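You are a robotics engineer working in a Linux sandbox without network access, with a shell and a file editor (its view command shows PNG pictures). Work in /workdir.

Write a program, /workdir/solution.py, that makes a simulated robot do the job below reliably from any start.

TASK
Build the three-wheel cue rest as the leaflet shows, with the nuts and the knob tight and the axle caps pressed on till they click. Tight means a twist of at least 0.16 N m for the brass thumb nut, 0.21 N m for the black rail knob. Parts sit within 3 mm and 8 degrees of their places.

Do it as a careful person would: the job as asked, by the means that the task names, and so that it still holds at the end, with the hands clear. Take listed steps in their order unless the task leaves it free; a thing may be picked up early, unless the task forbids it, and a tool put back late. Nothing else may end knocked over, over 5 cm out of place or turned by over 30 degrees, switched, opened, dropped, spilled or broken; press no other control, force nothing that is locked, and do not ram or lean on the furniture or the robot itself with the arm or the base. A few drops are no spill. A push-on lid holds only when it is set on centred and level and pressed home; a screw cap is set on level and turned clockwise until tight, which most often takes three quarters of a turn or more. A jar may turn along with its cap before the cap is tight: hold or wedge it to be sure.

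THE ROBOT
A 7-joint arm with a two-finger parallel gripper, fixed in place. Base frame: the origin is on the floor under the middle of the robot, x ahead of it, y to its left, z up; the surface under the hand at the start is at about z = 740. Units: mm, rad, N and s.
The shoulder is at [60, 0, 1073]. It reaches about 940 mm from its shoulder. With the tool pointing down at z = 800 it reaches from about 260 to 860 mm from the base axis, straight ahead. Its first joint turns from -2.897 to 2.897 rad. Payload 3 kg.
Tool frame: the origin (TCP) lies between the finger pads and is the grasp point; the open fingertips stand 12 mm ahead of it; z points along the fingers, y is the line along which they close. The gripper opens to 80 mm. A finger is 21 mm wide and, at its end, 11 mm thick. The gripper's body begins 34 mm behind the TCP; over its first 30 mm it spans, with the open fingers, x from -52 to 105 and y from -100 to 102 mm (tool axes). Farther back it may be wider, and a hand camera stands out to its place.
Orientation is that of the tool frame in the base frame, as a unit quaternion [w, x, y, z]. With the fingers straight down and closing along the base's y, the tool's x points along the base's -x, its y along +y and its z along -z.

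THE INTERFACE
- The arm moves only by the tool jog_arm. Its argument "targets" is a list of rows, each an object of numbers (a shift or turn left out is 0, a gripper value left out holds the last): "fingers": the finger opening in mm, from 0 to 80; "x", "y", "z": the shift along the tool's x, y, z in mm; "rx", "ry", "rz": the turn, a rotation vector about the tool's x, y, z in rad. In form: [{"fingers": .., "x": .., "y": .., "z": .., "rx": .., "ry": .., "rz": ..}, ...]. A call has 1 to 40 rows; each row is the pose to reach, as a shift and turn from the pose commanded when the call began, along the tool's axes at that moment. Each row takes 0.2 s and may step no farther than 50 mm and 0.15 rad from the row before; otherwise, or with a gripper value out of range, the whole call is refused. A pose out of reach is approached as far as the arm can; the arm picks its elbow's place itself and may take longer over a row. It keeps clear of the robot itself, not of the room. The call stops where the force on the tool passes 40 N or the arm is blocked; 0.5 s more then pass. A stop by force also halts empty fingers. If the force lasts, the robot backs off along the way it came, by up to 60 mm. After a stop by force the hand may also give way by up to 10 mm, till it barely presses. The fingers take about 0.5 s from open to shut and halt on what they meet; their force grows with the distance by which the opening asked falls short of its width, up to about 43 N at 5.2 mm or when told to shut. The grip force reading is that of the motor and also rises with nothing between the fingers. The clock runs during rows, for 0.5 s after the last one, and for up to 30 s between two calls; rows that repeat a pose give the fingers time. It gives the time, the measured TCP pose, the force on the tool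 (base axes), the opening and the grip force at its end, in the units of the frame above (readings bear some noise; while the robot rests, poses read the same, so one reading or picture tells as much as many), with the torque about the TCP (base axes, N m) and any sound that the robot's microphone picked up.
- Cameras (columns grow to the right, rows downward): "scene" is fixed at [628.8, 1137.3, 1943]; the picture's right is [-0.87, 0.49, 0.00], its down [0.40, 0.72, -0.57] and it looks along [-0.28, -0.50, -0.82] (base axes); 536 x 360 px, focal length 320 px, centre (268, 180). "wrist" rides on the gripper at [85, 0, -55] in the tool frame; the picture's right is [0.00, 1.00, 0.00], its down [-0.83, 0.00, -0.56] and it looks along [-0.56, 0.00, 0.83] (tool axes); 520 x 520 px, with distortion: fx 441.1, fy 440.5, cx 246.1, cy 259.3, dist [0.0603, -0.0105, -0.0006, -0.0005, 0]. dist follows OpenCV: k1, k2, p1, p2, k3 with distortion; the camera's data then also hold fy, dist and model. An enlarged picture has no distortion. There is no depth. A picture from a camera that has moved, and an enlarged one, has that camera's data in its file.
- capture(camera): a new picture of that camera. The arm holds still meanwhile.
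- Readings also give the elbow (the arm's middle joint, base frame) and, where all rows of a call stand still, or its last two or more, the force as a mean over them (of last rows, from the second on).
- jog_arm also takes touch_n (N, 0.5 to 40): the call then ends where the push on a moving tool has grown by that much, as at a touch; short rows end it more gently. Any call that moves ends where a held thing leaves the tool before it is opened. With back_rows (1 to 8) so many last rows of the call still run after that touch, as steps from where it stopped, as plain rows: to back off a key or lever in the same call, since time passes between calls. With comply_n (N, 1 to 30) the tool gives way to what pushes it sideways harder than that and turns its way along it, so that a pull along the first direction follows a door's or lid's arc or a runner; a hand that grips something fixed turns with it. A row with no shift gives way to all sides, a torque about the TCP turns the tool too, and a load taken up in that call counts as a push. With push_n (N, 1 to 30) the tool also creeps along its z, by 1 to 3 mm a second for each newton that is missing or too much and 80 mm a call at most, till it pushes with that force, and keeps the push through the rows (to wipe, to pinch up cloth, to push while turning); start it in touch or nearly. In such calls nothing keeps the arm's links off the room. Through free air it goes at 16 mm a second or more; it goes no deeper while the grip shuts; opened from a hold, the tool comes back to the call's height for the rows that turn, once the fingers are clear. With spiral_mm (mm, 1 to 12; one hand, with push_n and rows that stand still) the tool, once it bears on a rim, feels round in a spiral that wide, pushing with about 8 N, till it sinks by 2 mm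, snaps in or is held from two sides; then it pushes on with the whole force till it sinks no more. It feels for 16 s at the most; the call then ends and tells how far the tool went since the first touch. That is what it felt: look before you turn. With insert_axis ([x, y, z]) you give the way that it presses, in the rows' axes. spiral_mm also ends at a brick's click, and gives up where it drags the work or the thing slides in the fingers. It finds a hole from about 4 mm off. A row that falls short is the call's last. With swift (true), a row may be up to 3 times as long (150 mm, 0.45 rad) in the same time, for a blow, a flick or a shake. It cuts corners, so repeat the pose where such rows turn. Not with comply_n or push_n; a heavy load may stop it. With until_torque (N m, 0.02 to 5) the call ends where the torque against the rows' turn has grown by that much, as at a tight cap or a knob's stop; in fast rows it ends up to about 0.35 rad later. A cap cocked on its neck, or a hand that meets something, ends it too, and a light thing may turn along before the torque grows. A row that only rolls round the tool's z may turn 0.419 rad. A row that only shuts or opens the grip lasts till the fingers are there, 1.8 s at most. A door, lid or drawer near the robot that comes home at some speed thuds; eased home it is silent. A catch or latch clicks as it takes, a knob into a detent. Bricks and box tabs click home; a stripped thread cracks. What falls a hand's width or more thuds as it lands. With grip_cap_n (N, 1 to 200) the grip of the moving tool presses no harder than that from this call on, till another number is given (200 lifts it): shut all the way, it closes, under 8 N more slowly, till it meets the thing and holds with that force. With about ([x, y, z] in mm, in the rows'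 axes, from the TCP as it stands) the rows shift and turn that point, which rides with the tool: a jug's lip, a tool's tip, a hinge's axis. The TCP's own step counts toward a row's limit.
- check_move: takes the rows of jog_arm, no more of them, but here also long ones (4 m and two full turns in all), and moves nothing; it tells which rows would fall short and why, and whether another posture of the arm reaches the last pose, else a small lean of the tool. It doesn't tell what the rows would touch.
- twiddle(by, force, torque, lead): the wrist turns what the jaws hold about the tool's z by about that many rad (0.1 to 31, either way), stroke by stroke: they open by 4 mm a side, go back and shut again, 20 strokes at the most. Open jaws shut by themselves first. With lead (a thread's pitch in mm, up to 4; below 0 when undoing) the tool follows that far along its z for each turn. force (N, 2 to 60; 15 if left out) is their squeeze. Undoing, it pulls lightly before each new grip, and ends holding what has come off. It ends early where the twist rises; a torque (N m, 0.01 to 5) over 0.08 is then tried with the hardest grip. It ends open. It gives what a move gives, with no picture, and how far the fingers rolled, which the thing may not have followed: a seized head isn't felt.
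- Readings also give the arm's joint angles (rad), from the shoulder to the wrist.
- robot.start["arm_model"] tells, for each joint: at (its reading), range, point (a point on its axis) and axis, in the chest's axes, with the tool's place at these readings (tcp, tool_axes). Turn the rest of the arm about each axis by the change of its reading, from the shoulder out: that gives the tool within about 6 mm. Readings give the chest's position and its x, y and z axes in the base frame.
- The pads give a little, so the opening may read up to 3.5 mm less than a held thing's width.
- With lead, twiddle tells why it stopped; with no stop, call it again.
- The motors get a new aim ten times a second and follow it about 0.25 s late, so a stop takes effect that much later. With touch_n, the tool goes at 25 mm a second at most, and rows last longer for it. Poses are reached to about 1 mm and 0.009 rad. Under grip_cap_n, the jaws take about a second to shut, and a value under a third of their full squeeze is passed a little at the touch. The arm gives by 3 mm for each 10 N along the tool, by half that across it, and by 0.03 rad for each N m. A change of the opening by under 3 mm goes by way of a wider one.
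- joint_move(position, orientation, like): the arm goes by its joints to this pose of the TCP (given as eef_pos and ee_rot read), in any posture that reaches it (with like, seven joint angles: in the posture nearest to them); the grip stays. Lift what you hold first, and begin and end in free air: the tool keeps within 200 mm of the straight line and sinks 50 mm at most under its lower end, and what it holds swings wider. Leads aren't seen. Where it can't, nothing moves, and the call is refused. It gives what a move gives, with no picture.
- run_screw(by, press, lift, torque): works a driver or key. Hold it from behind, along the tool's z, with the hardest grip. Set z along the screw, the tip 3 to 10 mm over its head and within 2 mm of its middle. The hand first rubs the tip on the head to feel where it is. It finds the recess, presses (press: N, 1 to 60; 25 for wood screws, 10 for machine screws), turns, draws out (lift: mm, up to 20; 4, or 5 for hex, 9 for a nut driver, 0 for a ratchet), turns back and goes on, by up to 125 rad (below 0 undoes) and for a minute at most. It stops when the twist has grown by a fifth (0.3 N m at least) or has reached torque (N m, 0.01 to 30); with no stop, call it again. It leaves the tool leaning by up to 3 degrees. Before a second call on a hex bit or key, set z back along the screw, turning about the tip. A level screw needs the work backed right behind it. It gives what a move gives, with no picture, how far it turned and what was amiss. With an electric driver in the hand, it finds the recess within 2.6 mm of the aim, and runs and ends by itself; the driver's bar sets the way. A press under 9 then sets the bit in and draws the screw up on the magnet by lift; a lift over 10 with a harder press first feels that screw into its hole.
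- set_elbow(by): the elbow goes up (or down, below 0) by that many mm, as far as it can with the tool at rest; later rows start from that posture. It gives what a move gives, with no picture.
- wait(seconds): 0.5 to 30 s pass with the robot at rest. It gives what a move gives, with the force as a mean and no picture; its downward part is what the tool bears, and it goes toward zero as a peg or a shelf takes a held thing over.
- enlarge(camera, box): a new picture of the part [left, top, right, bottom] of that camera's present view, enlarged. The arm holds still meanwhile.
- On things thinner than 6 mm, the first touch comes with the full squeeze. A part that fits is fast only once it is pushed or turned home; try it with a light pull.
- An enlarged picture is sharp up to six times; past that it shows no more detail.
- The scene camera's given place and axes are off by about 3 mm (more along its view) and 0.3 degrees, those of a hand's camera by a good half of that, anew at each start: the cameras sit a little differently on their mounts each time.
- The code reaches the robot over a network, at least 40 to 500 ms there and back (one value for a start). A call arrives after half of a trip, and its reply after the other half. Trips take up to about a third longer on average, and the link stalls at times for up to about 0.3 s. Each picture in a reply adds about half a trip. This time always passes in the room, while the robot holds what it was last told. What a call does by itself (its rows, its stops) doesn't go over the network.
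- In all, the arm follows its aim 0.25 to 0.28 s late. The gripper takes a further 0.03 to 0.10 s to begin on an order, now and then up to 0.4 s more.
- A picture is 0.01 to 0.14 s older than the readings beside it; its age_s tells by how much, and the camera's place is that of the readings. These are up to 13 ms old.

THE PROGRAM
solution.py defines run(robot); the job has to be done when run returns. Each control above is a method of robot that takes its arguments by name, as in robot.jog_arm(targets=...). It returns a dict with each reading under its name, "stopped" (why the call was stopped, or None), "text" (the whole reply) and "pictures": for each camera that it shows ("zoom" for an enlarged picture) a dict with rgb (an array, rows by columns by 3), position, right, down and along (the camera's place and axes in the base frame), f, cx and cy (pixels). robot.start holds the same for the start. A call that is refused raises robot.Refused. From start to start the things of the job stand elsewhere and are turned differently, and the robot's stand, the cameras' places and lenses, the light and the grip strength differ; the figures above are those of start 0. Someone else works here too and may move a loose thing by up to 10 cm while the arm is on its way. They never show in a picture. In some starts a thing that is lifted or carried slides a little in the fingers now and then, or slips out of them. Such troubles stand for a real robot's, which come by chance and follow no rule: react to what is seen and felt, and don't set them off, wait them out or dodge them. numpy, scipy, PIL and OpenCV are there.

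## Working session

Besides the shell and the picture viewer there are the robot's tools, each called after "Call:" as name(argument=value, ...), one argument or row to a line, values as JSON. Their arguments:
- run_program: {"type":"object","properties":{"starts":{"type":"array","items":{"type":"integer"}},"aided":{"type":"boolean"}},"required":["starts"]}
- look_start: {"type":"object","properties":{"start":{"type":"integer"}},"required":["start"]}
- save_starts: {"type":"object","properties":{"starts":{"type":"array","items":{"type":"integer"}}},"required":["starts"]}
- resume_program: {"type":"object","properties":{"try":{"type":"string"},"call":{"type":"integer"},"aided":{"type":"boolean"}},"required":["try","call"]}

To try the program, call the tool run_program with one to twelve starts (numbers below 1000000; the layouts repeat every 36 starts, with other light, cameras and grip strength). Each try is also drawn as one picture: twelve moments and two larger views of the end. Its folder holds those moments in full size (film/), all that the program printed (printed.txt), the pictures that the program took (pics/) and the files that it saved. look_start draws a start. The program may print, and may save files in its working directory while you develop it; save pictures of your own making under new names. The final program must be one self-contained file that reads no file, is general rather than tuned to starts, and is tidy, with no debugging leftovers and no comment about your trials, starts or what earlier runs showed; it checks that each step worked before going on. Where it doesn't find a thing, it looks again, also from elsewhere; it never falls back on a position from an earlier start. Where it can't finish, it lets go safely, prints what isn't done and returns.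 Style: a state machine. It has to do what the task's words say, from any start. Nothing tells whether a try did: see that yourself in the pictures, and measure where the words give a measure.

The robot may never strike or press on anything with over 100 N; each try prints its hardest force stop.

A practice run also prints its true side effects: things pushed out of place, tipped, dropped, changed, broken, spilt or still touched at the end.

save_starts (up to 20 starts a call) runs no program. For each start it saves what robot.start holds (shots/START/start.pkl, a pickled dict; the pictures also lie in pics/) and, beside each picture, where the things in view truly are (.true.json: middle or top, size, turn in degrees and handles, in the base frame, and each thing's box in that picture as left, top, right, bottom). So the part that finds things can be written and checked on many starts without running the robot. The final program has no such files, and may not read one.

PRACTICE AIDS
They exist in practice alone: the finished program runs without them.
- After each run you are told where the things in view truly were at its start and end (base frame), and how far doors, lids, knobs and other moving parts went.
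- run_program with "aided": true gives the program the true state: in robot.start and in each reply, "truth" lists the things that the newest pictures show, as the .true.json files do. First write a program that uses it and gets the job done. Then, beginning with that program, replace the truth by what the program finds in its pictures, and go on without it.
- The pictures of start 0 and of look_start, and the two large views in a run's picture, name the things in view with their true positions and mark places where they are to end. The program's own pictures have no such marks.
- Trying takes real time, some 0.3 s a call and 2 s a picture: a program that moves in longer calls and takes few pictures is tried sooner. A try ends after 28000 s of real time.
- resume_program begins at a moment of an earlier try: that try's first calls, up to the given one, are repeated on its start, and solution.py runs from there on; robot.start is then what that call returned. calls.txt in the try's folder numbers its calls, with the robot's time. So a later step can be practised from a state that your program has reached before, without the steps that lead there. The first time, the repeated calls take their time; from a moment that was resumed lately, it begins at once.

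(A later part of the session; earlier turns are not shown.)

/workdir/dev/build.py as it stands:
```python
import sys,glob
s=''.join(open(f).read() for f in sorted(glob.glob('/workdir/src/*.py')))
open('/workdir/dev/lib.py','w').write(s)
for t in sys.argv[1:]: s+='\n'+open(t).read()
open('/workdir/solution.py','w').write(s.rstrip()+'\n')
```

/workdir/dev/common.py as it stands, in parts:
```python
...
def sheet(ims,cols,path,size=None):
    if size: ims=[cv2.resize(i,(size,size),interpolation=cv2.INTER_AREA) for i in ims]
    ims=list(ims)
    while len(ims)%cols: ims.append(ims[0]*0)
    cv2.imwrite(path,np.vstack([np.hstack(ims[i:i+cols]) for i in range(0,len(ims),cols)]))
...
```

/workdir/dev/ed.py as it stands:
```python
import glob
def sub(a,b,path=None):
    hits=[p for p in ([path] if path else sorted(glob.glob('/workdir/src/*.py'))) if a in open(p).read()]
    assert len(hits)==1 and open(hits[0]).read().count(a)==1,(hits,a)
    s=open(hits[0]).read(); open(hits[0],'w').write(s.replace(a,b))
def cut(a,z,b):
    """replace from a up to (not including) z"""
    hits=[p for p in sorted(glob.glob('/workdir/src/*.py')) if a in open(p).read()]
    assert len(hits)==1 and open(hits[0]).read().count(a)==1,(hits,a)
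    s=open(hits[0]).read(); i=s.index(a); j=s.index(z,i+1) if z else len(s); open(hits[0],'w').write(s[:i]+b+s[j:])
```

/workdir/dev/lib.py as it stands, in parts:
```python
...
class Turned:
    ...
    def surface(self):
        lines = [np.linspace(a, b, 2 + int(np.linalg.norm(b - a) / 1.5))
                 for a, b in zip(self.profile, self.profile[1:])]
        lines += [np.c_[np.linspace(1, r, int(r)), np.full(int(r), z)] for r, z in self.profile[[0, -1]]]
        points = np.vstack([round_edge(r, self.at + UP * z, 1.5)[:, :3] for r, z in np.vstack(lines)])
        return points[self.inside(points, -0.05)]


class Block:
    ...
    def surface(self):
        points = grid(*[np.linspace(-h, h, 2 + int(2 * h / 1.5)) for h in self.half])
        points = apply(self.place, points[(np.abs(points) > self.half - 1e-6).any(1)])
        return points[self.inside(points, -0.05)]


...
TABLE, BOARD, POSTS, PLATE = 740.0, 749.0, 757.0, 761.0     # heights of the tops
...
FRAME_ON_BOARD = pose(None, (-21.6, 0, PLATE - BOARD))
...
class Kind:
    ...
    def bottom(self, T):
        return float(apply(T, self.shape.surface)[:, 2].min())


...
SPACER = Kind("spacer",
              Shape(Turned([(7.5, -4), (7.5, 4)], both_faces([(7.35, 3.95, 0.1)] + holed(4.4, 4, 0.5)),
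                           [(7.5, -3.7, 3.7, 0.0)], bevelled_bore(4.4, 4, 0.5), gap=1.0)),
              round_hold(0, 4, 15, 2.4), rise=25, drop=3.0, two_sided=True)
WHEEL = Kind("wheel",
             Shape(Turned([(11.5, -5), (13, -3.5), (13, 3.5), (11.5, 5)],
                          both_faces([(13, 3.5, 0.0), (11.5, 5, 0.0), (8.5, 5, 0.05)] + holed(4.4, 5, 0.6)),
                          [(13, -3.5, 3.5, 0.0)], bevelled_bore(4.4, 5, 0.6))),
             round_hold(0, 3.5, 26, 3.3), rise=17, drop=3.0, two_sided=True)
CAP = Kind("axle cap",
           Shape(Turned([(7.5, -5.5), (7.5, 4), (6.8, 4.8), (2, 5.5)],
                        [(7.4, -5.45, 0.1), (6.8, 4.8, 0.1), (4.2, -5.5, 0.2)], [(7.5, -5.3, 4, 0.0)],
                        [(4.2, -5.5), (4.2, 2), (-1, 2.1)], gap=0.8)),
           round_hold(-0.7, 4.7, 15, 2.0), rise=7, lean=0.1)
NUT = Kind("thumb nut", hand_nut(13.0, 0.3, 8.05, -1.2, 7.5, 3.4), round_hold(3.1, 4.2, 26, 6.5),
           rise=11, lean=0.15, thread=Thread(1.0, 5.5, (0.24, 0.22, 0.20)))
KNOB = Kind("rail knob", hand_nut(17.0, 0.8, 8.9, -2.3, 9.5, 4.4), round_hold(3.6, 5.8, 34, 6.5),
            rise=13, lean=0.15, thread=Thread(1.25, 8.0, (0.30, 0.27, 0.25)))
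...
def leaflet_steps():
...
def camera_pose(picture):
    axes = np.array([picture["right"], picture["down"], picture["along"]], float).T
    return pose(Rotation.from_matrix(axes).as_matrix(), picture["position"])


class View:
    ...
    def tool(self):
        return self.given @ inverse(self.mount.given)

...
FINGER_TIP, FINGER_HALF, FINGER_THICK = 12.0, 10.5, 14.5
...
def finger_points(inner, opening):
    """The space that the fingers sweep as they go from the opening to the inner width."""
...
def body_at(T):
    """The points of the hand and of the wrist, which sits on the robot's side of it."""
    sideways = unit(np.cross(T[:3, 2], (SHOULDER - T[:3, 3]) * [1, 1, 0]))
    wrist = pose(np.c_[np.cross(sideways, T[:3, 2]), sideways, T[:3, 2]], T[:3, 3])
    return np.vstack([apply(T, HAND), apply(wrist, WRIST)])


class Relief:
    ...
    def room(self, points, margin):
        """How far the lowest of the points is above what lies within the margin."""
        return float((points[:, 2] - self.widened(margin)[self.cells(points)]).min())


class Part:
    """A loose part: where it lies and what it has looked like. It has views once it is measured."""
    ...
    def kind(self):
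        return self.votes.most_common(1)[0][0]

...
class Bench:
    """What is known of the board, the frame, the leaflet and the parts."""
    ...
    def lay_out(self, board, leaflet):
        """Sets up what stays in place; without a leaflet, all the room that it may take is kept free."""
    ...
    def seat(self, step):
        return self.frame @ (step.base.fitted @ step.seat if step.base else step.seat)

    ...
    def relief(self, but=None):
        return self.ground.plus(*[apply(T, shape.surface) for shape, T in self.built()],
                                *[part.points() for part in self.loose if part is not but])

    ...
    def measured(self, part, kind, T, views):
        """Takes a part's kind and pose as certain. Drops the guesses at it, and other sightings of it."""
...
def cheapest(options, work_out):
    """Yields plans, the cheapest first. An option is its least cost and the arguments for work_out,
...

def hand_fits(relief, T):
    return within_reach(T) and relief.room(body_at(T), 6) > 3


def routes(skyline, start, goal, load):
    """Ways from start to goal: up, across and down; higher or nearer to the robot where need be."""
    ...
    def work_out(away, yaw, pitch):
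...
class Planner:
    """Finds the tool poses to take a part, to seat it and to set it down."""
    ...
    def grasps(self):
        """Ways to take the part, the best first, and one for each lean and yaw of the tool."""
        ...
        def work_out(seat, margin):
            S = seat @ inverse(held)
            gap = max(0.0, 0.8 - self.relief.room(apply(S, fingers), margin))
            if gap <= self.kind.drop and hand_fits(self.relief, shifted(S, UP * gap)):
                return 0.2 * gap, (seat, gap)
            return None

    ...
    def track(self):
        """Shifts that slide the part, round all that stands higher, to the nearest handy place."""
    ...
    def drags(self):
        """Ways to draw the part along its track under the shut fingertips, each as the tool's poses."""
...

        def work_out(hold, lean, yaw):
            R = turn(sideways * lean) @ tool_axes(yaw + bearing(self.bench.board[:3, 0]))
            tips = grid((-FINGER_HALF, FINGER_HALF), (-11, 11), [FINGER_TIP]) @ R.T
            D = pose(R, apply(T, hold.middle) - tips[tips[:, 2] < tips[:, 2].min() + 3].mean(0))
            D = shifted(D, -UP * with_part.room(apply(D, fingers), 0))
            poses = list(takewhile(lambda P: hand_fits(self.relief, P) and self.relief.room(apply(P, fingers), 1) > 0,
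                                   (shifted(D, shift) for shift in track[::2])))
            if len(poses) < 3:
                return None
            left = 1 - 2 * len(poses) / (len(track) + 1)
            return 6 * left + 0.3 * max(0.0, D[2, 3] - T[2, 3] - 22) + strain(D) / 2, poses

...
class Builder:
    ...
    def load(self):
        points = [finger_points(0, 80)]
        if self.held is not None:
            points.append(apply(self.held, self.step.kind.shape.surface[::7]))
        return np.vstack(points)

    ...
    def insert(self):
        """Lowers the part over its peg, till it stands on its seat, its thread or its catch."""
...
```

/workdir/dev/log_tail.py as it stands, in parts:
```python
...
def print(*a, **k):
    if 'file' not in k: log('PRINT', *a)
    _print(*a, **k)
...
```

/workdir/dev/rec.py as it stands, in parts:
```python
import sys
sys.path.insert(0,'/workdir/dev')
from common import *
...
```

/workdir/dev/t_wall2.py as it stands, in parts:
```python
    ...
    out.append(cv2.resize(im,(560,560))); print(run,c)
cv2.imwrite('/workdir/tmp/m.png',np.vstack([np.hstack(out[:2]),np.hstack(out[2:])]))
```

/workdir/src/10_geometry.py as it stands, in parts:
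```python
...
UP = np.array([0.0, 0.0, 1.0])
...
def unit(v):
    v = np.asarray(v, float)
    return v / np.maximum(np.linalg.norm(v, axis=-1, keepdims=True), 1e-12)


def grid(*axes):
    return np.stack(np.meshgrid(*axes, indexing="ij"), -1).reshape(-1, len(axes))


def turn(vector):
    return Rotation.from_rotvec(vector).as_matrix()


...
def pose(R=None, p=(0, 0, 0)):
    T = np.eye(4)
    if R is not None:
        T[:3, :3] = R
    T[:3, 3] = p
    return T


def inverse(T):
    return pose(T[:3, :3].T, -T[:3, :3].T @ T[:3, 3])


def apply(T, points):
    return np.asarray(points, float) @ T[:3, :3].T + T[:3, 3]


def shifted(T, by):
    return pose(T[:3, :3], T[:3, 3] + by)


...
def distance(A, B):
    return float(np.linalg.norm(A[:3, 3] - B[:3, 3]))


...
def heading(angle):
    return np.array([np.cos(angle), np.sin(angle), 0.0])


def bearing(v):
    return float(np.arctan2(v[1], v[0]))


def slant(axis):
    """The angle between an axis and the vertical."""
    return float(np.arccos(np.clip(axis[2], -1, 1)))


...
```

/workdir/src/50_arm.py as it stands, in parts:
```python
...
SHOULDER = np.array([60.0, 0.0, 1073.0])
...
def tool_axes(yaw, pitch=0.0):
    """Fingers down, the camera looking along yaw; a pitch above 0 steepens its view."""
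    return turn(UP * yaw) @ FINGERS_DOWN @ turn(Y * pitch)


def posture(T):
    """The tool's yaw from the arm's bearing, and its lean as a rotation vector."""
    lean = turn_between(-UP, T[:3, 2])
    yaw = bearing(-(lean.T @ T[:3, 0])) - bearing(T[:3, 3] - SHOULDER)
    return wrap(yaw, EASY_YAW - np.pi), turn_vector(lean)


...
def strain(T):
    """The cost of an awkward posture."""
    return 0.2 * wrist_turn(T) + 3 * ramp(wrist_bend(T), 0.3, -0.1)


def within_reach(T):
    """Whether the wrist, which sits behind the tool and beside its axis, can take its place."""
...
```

```bash
cd /workdir && export OMP_NUM_THREADS=1 OPENBLAS_NUM_THREADS=1 && python3 - <<'E'
import sys; sys.path.insert(0,'/workdir/dev')
from rec import *
fs=sorted(glob.glob('runs/027_start33/pics/*_zoom.png'),key=lambda f:int(f.split('/')[-1].split('_')[0]))
ims=[]
for f in fs[:60]:
    p=json.load(open(f.replace('.png','.json'))); im=cv2.imread(f)
    q=apply(inverse(camera_pose(p)),[846,334,746]); u=q[:2]/q[2]*p['f']+[p['cx'],p['cy']]
    if q[2]>0 and (u>20).all() and (u<np.array(im.shape[1::-1])-20).all():
        cv2.circle(im,tuple(u.astype(int)),25,(0,0,255),1); cv2.putText(im,f.split('/')[-1],(5,20),0,.7,(0,255,255),2); ims.append(im)
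print(len(ims)); sheet(ims[:3],3,'tmp/m.png',420)
E
```

```text
5
```

View /workdir/tmp/m.png

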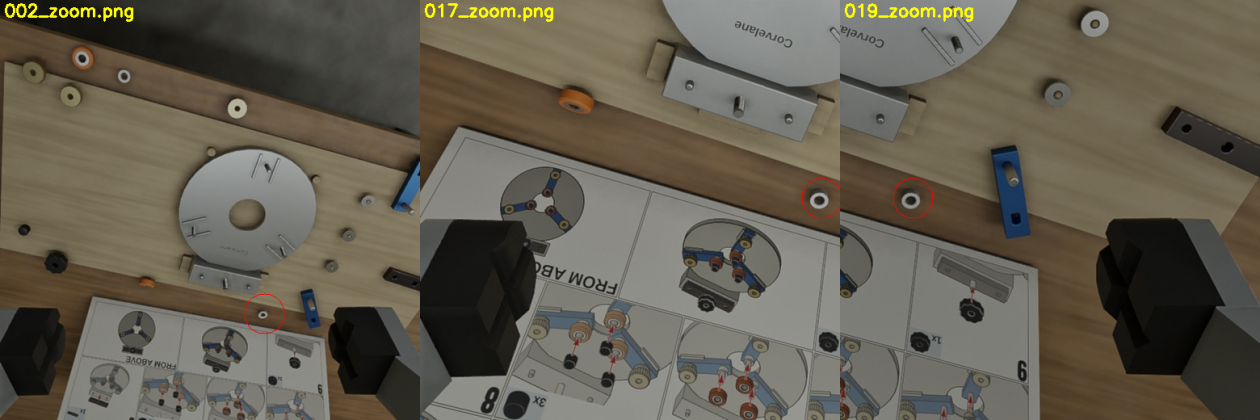

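```bash
cd /workdir && export OMP_NUM_THREADS=1 OPENBLAS_NUM_THREADS=1 && cat > dev/t_far.py <<'E'
import sys; sys.path.insert(0,'/workdir/dev')
from rec import *
def far(kind,p,R=None,board=(683,240),byaw=0.0,leaf=(874.6,252.5),lyaw=0.035):
    B=pose(turn(UP*byaw),(*board,BOARD)); steps=leaflet_steps()
    b=Bench(B@FRAME_ON_BOARD,steps); b.lay_out(B,pose(turn(UP*lyaw),(*leaf,TABLE)))
    for step in steps:
        if step.kind is kind: break
        step.fitted=inverse(b.frame)@b.seat(step)
    part=Part(kind,pose(R,p)); b.loose.append(part); b.measured(part,kind,part.pose,[1])
    return b,step,part
def tell(b,step,p,n=3):
    t=time.time(); pl=Planner(b,step,p)
    print(step.kind.name,'at',apply(inverse(b.board),p.pose[:3,3]).round(),'r %.0f'%np.hypot(*(p.pose[:2,3]-SHOULDER[:2])))
    for g in islice(pl.grasps(),n): print('  grasp w',g.width,g.opening,'yaw %.2f lean %.2f'%(posture(g.tool)[0],slant(-g.tool[:3,2])),'held',g.held[:3,3].round(1),'route',len(list(islice(routes(b.skyline,pose(tool_axes(1),(600,200,900)),shifted(g.tool,-50*g.approach),finger_points(0,80)),3))))
    tr=pl.track(); print('  track',len(tr),tr[-1])
    for d in islice(pl.drags(),n): print('  drag',len(d),'yaw %.2f lean %.2f'%(posture(d[0])[0],slant(-d[0][:3,2])),(d[-1]-d[0])[:3,3],'route',len(list(islice(routes(b.skyline,pose(tool_axes(1),(600,200,900)),shifted(d[0],UP*20),finger_points(0,80)),3))))
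    print('  %.1fs'%(time.time()-t))
if __name__=='__main__':
    tell(*far(SPACER,(846,334,744)),n=6)
    tell(*far(WHEEL,(827,125,753),turn(heading(.4)*np.pi/2)))
E
python3 dev/t_far.py; sed -n '1,1265p' runs/027_start33/calls.txt | awk '{print $NF}' | tail -200 | uniq -c | awk '$1>3' | head
```

```text
spacer at [163.  94.  -5.] r 854
  track 40 [  -8. -156.    0.]
  3.1s
wheel at [ 144. -115.    4.] r 777
  track 5 [12. 16.  0.]
  drag 3 yaw -0.16 lean 0.20 [12. 16.  0.] route 3
  drag 3 yaw -0.68 lean 0.20 [12. 16.  0.] route 3
  drag 3 yaw 0.36 lean 0.20 [12. 16.  0.] route 3
  1.5s
      4 enlarge
      4 enlarge
      4 enlarge
     17 enlarge
      4 enlarge
      4 enlarge
      4 enlarge
      4 enlarge
      4 enlarge
      4 enlarge
```

```bash
cd /workdir && export OMP_NUM_THREADS=1 OPENBLAS_NUM_THREADS=1 && cat > tmp/q.py <<'E'
import sys; sys.path.insert(0,'/workdir/dev')
from t_far import *
b,step,p=far(SPACER,(846,334,744)); pl=Planner(b,step,p); T=p.pose
sideways=unit(np.cross(T[:3,3]-SHOULDER,UP))
def reach(T):
    wrist = T[:3, 3] - 207 * T[:3, 2] - SHOULDER
    along = wrist @ T[:3, 2]
    across = np.linalg.norm(wrist - along * T[:3, 2])
    return np.hypot(along, across - 88)
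for lean in (0.2,0.3,0.35,0.4,0.45,0.5,0.55,0.6,0.65,0.7,0.8):
    row=[]
    for yaw in range(12):
        R=turn(sideways*lean)@tool_axes(yaw*np.pi/6)
        G=pose(R,(846,334,756)-R[:,2]*12)
        row.append('%4.0f'%pl.relief.room(body_at(G),6))
    print(lean,'reach %.0f'%reach(G),' '.join(row))
E
python3 tmp/q.py
```

```text
0.2 reach 734   30  -13  -65  -71  -63  -31  -43  -31  -65  -71  -63  -15
0.3 reach 718   17   -1  -46  -52  -41  -25  -21   -7  -46  -52  -41  -25
0.35 reach 710   11    6  -37  -42  -29  -30  -10    5  -37  -42  -29  -30
0.4 reach 704    4    0  -28  -31  -19  -35    1   11  -28  -31  -19  -35
0.45 reach 698   -3   -5  -24  -22  -22  -40   13   10  -19  -22  -22  -40
0.5 reach 692  -17  -11  -29  -14  -28  -45   15    6   -9  -14  -28  -45
0.55 reach 688  -23  -17  -34  -19  -33  -50    9    2    2  -19  -33  -50
0.6 reach 684  -29  -22  -39  -25  -39  -55    4   -1   -1  -25  -39  -55
0.65 reach 680  -36  -28  -45  -30  -44  -60   -1   -5   -5  -30  -44  -60
0.7 reach 678  -42  -34  -50  -36  -50  -65  -10  -10  -10  -36  -50  -65
0.8 reach 675  -51  -46  -62  -40  -61  -55  -15  -17  -17  -40  -61  -55
```

```bash
cd /workdir && export OMP_NUM_THREADS=1 OPENBLAS_NUM_THREADS=1 && cat >> tmp/q.py <<'E'
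print()
track=pl.track()[:60]; print(track[:8,:2].tolist())
fingers, with_part = finger_points(0, 0), b.relief()
hold=SPACER.holds[0]
for lean in (0.35,0.42,0.5,0.57,0.65):
  for yaw in (0,1,5,6,7,8):
    R = turn(sideways * lean) @ tool_axes(yaw*np.pi/6)
    tips = grid((-FINGER_HALF, FINGER_HALF), (-11, 11), [FINGER_TIP]) @ R.T
    D = pose(R, apply(T, hold.middle) - tips[tips[:, 2] < tips[:, 2].min() + 3].mean(0))
    D = shifted(D, -UP * with_part.room(apply(D, fingers), 0))
    print(lean,yaw,D[:3,3].round(1),'|',' | '.join('%3.0f %3.0f %4.1f'%(reach(P),pl.relief.room(body_at(P),6),pl.relief.room(apply(P,fingers),1)) for P in [shifted(D,s) for s in track[::2][:6]]))
E
python3 tmp/q.py | tail -32
```

```text
[[0.0, 0.0], [0.0, -4.0], [0.0, -8.0], [0.0, -12.0], [0.0, -16.0], [0.0, -20.0], [0.0, -24.0], [0.0, -28.0]]
0.35 0 [852.2 332.2 763.4] | 720  21  6.8 | 717  16  6.8 | 714  11  6.8 | 711  11  6.8 | 709  11  6.8 | 706  11  6.8
0.35 1 [850.7 337.4 763.1] | 721 -16  7.6 | 718 -16  7.6 | 715 -16  7.6 | 712 -14  7.6 | 709 -14  7.6 | 706 -13  7.6
0.35 5 [856.  336.3 764.8] | 725 -33  4.4 | 722 -31  4.4 | 719 -33  5.8 | 716 -31  5.8 | 713 -30  5.8 | 710 -30  7.2
0.35 6 [852.2 332.2 763.4] | 720 -35  6.8 | 717 -33  6.8 | 714 -33  6.8 | 711 -32  6.8 | 709 -32  6.8 | 706 -32  6.8
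0.35 7 [850.7 337.4 763.1] | 721 -16  7.6 | 718 -16  7.6 | 715 -16  7.6 | 712 -14  7.6 | 709 -14  7.6 | 706 -13  7.6
0.35 8 [856.2 335.6 763.5] | 725 -69 -1.3 | 722 -67  0.1 | 719 -67  0.1 | 716 -66  0.1 | 713 -66  1.5 | 711 -66  1.5
0.42 0 [850.9 342.6 764.1] | 714  15  6.9 | 711  -2  6.9 | 708  -1  6.9 | 705   1  6.9 | 702   2  6.9 | 700   3  6.9
0.42 1 [849.8 337.  763.5] | 711  -7  7.6 | 708  -6  7.6 | 705  -6  7.6 | 702  -6  7.6 | 700 -18  7.6 | 697 -18  7.6
0.42 5 [854.9 335.8 764.8] | 715 -18  6.5 | 712 -40  6.5 | 709 -41  6.5 | 706 -18  6.5 | 704 -18  6.5 | 701 -18  6.5
0.42 6 [850.9 342.6 764.1] | 714 -16  6.9 | 711 -16  6.9 | 708 -15  6.9 | 705 -14  6.9 | 702 -13  6.9 | 700 -13  6.9
0.42 7 [849.8 337.  763.5] | 711  -7  7.6 | 708  -6  7.6 | 705  -6  7.6 | 702  -4  7.6 | 700  -4  7.6 | 697  -4  7.6
0.42 8 [855.1 335.2 764. ] | 715 -53  3.4 | 712 -53  3.4 | 709 -53  4.8 | 706 -52  4.8 | 704 -52  4.8 | 701 -50  6.0
0.5 0 [849.6 342.1 764.6] | 705   6  6.7 | 702 -11  6.7 | 699 -11  6.7 | 696 -10  6.7 | 693  -9  6.7 | 690  -7  6.7
0.5 1 [848.6 336.5 763.9] | 702 -14  7.5 | 699 -14  7.5 | 696 -14  7.5 | 693 -14  7.5 | 690 -26  7.5 | 687 -25  7.5
0.5 5 [853.6 335.3 765.4] | 705 -25  6.3 | 702 -47  6.3 | 699 -48  6.3 | 697 -25  6.3 | 694 -25  6.3 | 691 -25  6.3
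0.5 6 [849.6 342.1 764.6] | 705   3  6.7 | 702   4  6.7 | 699   4  6.7 | 696   3  6.7 | 693   3  6.7 | 690   3  6.7
0.5 7 [848.6 336.5 763.9] | 702   3  7.5 | 699   3  7.5 | 696   3  7.5 | 693   2  7.5 | 690   2  7.5 | 687  -5  7.5
0.5 8 [853.8 334.6 764.4] | 706 -37  5.7 | 703 -36  5.7 | 700 -36  5.7 | 697 -36  5.7 | 694 -34  5.7 | 691 -34  5.7
0.57 0 [848.5 341.6 764.9] | 698 -20  6.5 | 694 -20  6.5 | 691 -20  6.5 | 689 -19  6.5 | 686 -17  6.5 | 683 -16  6.5
0.57 1 [847.6 336.1 764.1] | 695 -22  7.4 | 692 -22  7.4 | 689 -22  7.4 | 686 -22  7.4 | 683 -32  7.4 | 681 -23  7.4
0.57 5 [852.4 334.8 765.8] | 698 -32  6.1 | 695 -54  6.1 | 692 -55  6.1 | 689 -32  6.1 | 687 -32  6.1 | 684 -32  6.1
0.57 6 [848.5 341.6 764.9] | 698  13  6.5 | 694   8  6.5 | 691   8  6.5 | 689  -2  6.5 | 686  -2  6.5 | 683  -9  6.5
0.57 7 [847.6 336.1 764.1] | 695  -1  7.4 | 692  -1  7.4 | 689  -2  7.4 | 686  -2  7.4 | 683  -2  7.4 | 681 -10  7.4
0.57 8 [852.6 334.1 764.7] | 698 -22  5.4 | 695 -22  5.4 | 693 -22  5.4 | 690 -21  5.4 | 687 -21  5.4 | 684 -19  5.4
0.65 0 [847.2 341.  765.2] | 691 -30  6.3 | 688 -30  6.3 | 685 -30  6.3 | 682 -29  6.3 | 679 -27  6.3 | 677 -25  6.3
0.65 1 [846.5 335.6 764.3] | 689 -30  7.4 | 686 -30  7.4 | 683 -30  7.4 | 680 -30  7.4 | 677 -30  7.4 | 674 -30  7.4
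0.65 5 [851.1 334.2 766.2] | 692 -39  5.8 | 689 -39  5.8 | 686 -62  5.8 | 683 -39  5.8 | 680 -39  5.8 | 677 -39  5.8
0.65 6 [847.2 341.  765.2] | 691   6  6.3 | 688  -1  6.3 | 685  -4  6.3 | 682  -7  6.3 | 679  -7  6.3 | 677 -15  6.3
0.65 7 [846.5 335.6 764.3] | 689  -6  7.4 | 686  -7  7.4 | 683  -8  7.4 | 680  -8  7.4 | 677 -15  7.4 | 674 -15  7.4
0.65 8 [851.3 333.6 765. ] | 692  -6  5.1 | 689  -6  5.1 | 686  -6  5.1 | 683  -6  5.1 | 680  -9  5.1 | 678 -14  5.1
```

```bash
cd /workdir && export OMP_NUM_THREADS=1 OPENBLAS_NUM_THREADS=1 && cp -r src tmp/src_final_a && python3 - <<'E'
import sys; sys.path.insert(0,'dev')
from ed import *
sub('''def hand_fits(relief, T):
    return within_reach(T) and relief.room(body_at(T), 6) > 3
''','''def hand_fits(relief, T, margin=6):
    return within_reach(T) and relief.room(body_at(T), margin) > margin / 2
''')
cut('''        def work_out(hold, lean, yaw):
            R = turn(sideways''',None,'''        def work_out(hold, lean, yaw, margin):
            def fits(P):
                return hand_fits(self.relief, P, margin) and self.relief.room(apply(P, fingers), 1) > 0

            R = turn(sideways * lean) @ tool_axes(yaw + bearing(self.bench.board[:3, 0]))
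            tips = grid((-FINGER_HALF, FINGER_HALF), (-11, 11), [FINGER_TIP]) @ R.T
            D = pose(R, apply(T, hold.middle) - tips[tips[:, 2] < tips[:, 2].min() + 3].mean(0))
            D = shifted(D, -UP * with_part.room(apply(D, fingers), 0))
            poses = list(takewhile(fits, (shifted(D, shift) for shift in track[::2])))
            if len(poses) < 3:
                return None
            left = 1 - 2 * len(poses) / (len(track) + 1)
            return 6 * left + 0.3 * max(0.0, D[2, 3] - T[2, 3] - 22) + strain(D) / 2, poses

        return cheapest([(abs(hold.middle[0]) / 25 + 2 * lean + (yaw % 6 > 0) / 2 + cost, hold, lean, yaw * np.pi / 12,
                          margin) for hold in self.kind.holds for lean in (0, 0.2, *np.arange(0.3, 0.82, 0.05))
                         for yaw in range(24) for cost, margin in ((0, 6), (3, 3))], work_out)


''')
E
python3 dev/build.py && cat > dev/t_far2.py <<'E'
import sys; sys.path.insert(0,'/workdir/dev')
from t_far import *
def seq(b,step,p,verbose=False):
    out=[]; t=time.time()
    for it in range(8):
        pl=Planner(b,step,p); g=next(pl.grasps(),None)
        if g: out.append('GRASP lean %.2f yaw %.1f'%(slant(-g.tool[:3,2]),posture(g.tool)[0])); break
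        d=next(pl.drags(),None)
        if not d: out.append('STUCK'); break
        out.append('drag %.0f (l %.2f y %.1f room %.0f)'%(distance(d[0],d[-1]),slant(-d[0][:3,2]),posture(d[0])[0],min(pl.relief.room(body_at(P),6) for P in d)))
        p.pose=shifted(p.pose,d[-1][:3,3]-d[0][:3,3])
    return ' > '.join(out)+' %.0fs'%(time.time()-t)
if __name__=='__main__':
    for dx,dy,dl in ((0,0,0),(0,0,-3),(0,0,3),(2,2,-2),(-3,0,0),(4,0,0),(0,10,0),(0,-20,0),(0,-50,0),(0,-90,0),(8,-90,0),(-10,20,0)):
        print(dx,dy,dl,seq(*far(SPACER,(846+dx,334+dy,744),leaf=(874.6+dl,252.5))),flush=True)
E
python3 dev/t_far2.py
```

```text
0 0 0 drag 16 (l 0.55 y 2.7 room 10) > drag 120 (l 0.50 y 2.7 room -19) > GRASP lean 0.15 yaw 0.0 4s
0 0 -3 drag 16 (l 0.55 y 2.7 room 10) > drag 120 (l 0.50 y 2.7 room -19) > GRASP lean 0.15 yaw 0.0 2s
0 0 3 drag 16 (l 0.55 y 2.7 room 10) > drag 120 (l 0.50 y 2.7 room -19) > GRASP lean 0.15 yaw 0.0 3s
2 2 -2 GRASP lean 0.60 yaw 2.7 0s
-3 0 0 drag 160 (l 0.50 y 2.7 room -18) > GRASP lean 0.08 yaw -0.2 1s
4 0 0 drag 16 (l 0.55 y 2.7 room 8) > drag 120 (l 0.50 y 2.7 room -19) > GRASP lean 0.15 yaw 0.0 4s
0 10 0 GRASP lean 0.60 yaw 2.7 0s
0 -20 0 drag 120 (l 0.45 y -0.4 room -4) > GRASP lean 0.15 yaw 0.0 2s
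0 -50 0 GRASP lean 0.30 yaw -0.1 0s
0 -90 0 GRASP lean 0.30 yaw -0.0 0s
8 -90 0 GRASP lean 0.30 yaw -0.0 0s
-10 20 0 GRASP lean 0.60 yaw 2.7 0s
```

```bash
cd /workdir && export OMP_NUM_THREADS=1 OPENBLAS_NUM_THREADS=1 && sed -i 's/for cost, margin in ((0, 6), (3, 3))\], work_out)/for cost, margin in ((0, 6), (7, 3))], work_out)/' src/70_plans.py && python3 dev/build.py && python3 dev/t_far2.py && cat > tmp/q2.py <<'E'
import sys; sys.path.insert(0,'/workdir/dev')
from t_far2 import *
rng=np.random.default_rng(int(sys.argv[1]))
t0=time.time()
while time.time()-t0<230:
    kind=[SPACER,CAP,NUT,WHEEL,KNOB][rng.integers(5)]
    board=[(683,240),(683,140),(583,240),(683,190),(633,240)][rng.integers(5)]
    leaf=(board[0]+rng.uniform(175,197),board[1]+rng.uniform(-120,120))
    rad=kind.shape.surface[:,0].max()
    x=rng.uniform(board[0]+141+rad,leaf[0]-rad-2) if leaf[0]-board[0]-143>2*rad else None
    if x is None: continue
    y=board[1]+rng.uniform(-200,200)
    if not 760<np.hypot(x-60,y)<862: continue
    R=turn(X*np.pi) if kind.thread and rng.random()<.5 else None
    z=TABLE-kind.bottom(pose(R))
    print(kind.name,board,'%.0f %.0f r %.0f gap %.0f'%(x-board[0],y-board[1],np.hypot(x-60,y),leaf[0]-x-rad),seq(*far(kind,(x,y,z),R,board=board,leaf=leaf,lyaw=0.0)),flush=True)
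E
(python3 tmp/q2.py 1 > tmp/n0.txt 2>&1 &); python3 tmp/q2.py 2 > tmp/n1.txt 2>&1; sleep 5; cat tmp/n0.txt tmp/n1.txt | wc -l; cat tmp/n0.txt tmp/n1.txt | grep -c drag; cat tmp/n0.txt tmp/n1.txt | grep -v GRASP | cut -c1-170 | head -40
```

```text
0 0 0 drag 16 (l 0.55 y 2.7 room 10) > drag 120 (l 0.50 y 2.7 room -19) > GRASP lean 0.15 yaw 0.0 4s
0 0 -3 drag 16 (l 0.55 y 2.7 room 10) > drag 120 (l 0.50 y 2.7 room -19) > GRASP lean 0.15 yaw 0.0 3s
0 0 3 drag 16 (l 0.55 y 2.7 room 10) > drag 16 (l 0.45 y 3.3 room 5) > drag 120 (l 0.45 y 2.8 room -13) > GRASP lean 0.15 yaw -0.2 4s
2 2 -2 GRASP lean 0.60 yaw 2.7 0s
-3 0 0 drag 16 (l 0.50 y 2.7 room 8) > drag 16 (l 0.45 y 3.3 room 5) > drag 120 (l 0.40 y -0.4 room 0) > GRASP lean 0.15 yaw 0.0 5s
4 0 0 drag 16 (l 0.55 y 2.7 room 8) > drag 120 (l 0.50 y 2.7 room -19) > GRASP lean 0.15 yaw 0.0 5s
0 10 0 GRASP lean 0.60 yaw 2.7 0s
0 -20 0 drag 120 (l 0.45 y -0.4 room -4) > GRASP lean 0.15 yaw 0.0 1s
0 -50 0 GRASP lean 0.30 yaw -0.1 0s
0 -90 0 GRASP lean 0.30 yaw -0.0 0s
8 -90 0 GRASP lean 0.30 yaw -0.0 0s
-10 20 0 GRASP lean 0.60 yaw 2.7 0s
966
36
spacer (683, 190) 179 76 r 845 gap 5 STUCK 3s
spacer (683, 140) 171 68 r 820 gap 3 STUCK 2s
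spacer (683, 190) 166 81 r 835 gap 5 STUCK 4s
spacer (683, 240) 179 -22 r 831 gap 5 STUCK 3s
spacer (683, 240) 168 61 r 846 gap 5 STUCK 4s
axle cap (683, 190) 185 4 r 831 gap 4 STUCK 4s
spacer (683, 190) 181 16 r 830 gap 8 STUCK 1s
axle cap (683, 240) 180 54 r 855 gap 2 STUCK 1s
rail knob (683, 140) 174 3 r 810 gap 4 STUCK 3s
spacer (633, 240) 168 70 r 803 gap 3 STUCK 4s
spacer (683, 190) 179 59 r 840 gap 5 STUCK 4s
spacer (683, 240) 181 17 r 845 gap 6 STUCK 4s
spacer (683, 240) 168 84 r 855 gap 9 STUCK 4s
```

```bash
cd /workdir && export OMP_NUM_THREADS=1 OPENBLAS_NUM_THREADS=1 && python3 - <<'E'
import sys; sys.path.insert(0,'dev')
from ed import *
cut('''        return cheapest([(abs(hold.middle[0]) / 25''',None,'''        ways = product(self.kind.holds, (0, 0.2, *np.arange(0.3, 0.82, 0.05)), range(24), ((0, 6), (7, 3)))
        return cheapest([(abs(hold.middle[0]) / 25 + 2 * lean + (k % 6 > 0) / 2 + cost, hold, lean, k * np.pi / 12, margin)
                         for hold, lean, k, (cost, margin) in ways], work_out)


''')
sub('''        return cheapest([(abs(hold.middle[0]) / 25 + 2 * lean + (k % 6 > 0) / 2 + cost, hold, lean, k * np.pi / 12, margin)
                         for hold, lean, k, (cost, margin) in ways], work_out)''','''        return cheapest([(abs(hold.middle[0]) / 25 + 2 * lean + (k % 6 > 0) / 2 + cost,
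                          hold, lean, k * np.pi / 12, margin) for hold, lean, k, (cost, margin) in ways], work_out)''')
E
python3 dev/build.py && python3 dev/undef.py && diff tmp/final_a.py solution.py; python3 dev/t_far2.py | head -3; ls runs | sed 's/.*start//' | sort -n | uniq | tail -12 | tr '\n' ' '; ls shots 2>/dev/null | sort -n | tail -3; timeout 400 python3 dev/t_drag.py 8:18 11:18 2>&1 | cut -c1-170; cp solution.py tmp/final_b.py
```

```text
undefined set()
unused {'_'}
unused attrs set()
self undefined set()
long [] lines 2125
1370,1371c1370,1371
< def hand_fits(relief, T):
<     return within_reach(T) and relief.room(body_at(T), 6) > 3
---
> def hand_fits(relief, T, margin=6):
>     return within_reach(T) and relief.room(body_at(T), margin) > margin / 2
1586c1586,1589
<         def work_out(hold, lean, yaw):
---
>         def work_out(hold, lean, yaw, margin):
>             def fits(P):
>                 return hand_fits(self.relief, P, margin) and self.relief.room(apply(P, fingers), 1) > 0
> 
1591,1592c1594
<             poses = list(takewhile(lambda P: hand_fits(self.relief, P) and self.relief.room(apply(P, fingers), 1) > 0,
<                                    (shifted(D, shift) for shift in track[::2])))
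---
>             poses = list(takewhile(fits, (shifted(D, shift) for shift in track[::2])))
1598,1600c1600,1602
<         return cheapest([(abs(hold.middle[0]) / 25 + 2 * lean + 2 * (yaw % 3 > 0) / 4, hold, lean, yaw * np.pi / 6)
<                          for hold in self.kind.holds for lean in (0, 0.2, 0.35, 0.5, 0.65, 0.8) for yaw in range(12)],
<                         work_out)
---
>         ways = product(self.kind.holds, (0, 0.2, *np.arange(0.3, 0.82, 0.05)), range(24), ((0, 6), (7, 3)))
>         return cheapest([(abs(hold.middle[0]) / 25 + 2 * lean + (k % 6 > 0) / 2 + cost,
>                           hold, lean, k * np.pi / 12, margin) for hold, lean, k, (cost, margin) in ways], work_out)
0 0 0 drag 16 (l 0.55 y 2.7 room 10) > drag 120 (l 0.50 y 2.7 room -19) > GRASP lean 0.15 yaw 0.0 4s
0 0 -3 drag 16 (l 0.55 y 2.7 room 10) > drag 120 (l 0.50 y 2.7 room -19) > GRASP lean 0.15 yaw 0.0 3s
0 0 3 drag 16 (l 0.55 y 2.7 room 10) > drag 16 (l 0.45 y 3.3 room 5) > drag 120 (l 0.45 y 2.8 room -13) > GRASP lean 0.15 yaw -0.2 6s
85 86 87 88 89 90 91 92 93 111 113 123 17
18
19
8:18 at [147.  64.   3.] r 715 grasp False 0.7s
   track 12 [-36.  40.   0.] 3.9s drag (6, 'yaw -0.28 lean 0.00', array([ 2.,  7., 20.])) 1.4s
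8:18 at [115. 104.   3.] r 697 grasp True 0.9s lean 0.04 [18.  -0.  11.6]
11:18 at [118. 285.   6.] r 881 grasp False 0.1s
   track 14 [-52. -40.   0.] 2.7s drag (7, 'yaw -0.06 lean 0.60', array([16., -1., 21.])) 1.2s
11:18 at [ 70. 245.   6.] r 819 grasp True 0.5s lean 0.15 [35.6  0.  14.5]
Traceback (most recent call last):
  File "/workdir/dev/t_far2.py", line 15, in <module>
    print(dx,dy,dl,seq(*far(SPACER,(846+dx,334+dy,744),leaf=(874.6+dl,252.5))),flush=True)
    ~~~~~^^^^^^^^^^^^^^^^^^^^^^^^^^^^^^^^^^^^^^^^^^^^^^^^^^^^^^^^^^^^^^^^^^^^^^^^^^^^^^^^^
BrokenPipeError: [Errno 32] Broken pipe
Exception ignored on flushing sys.stdout:
BrokenPipeError: [Errno 32] Broken pipe
```

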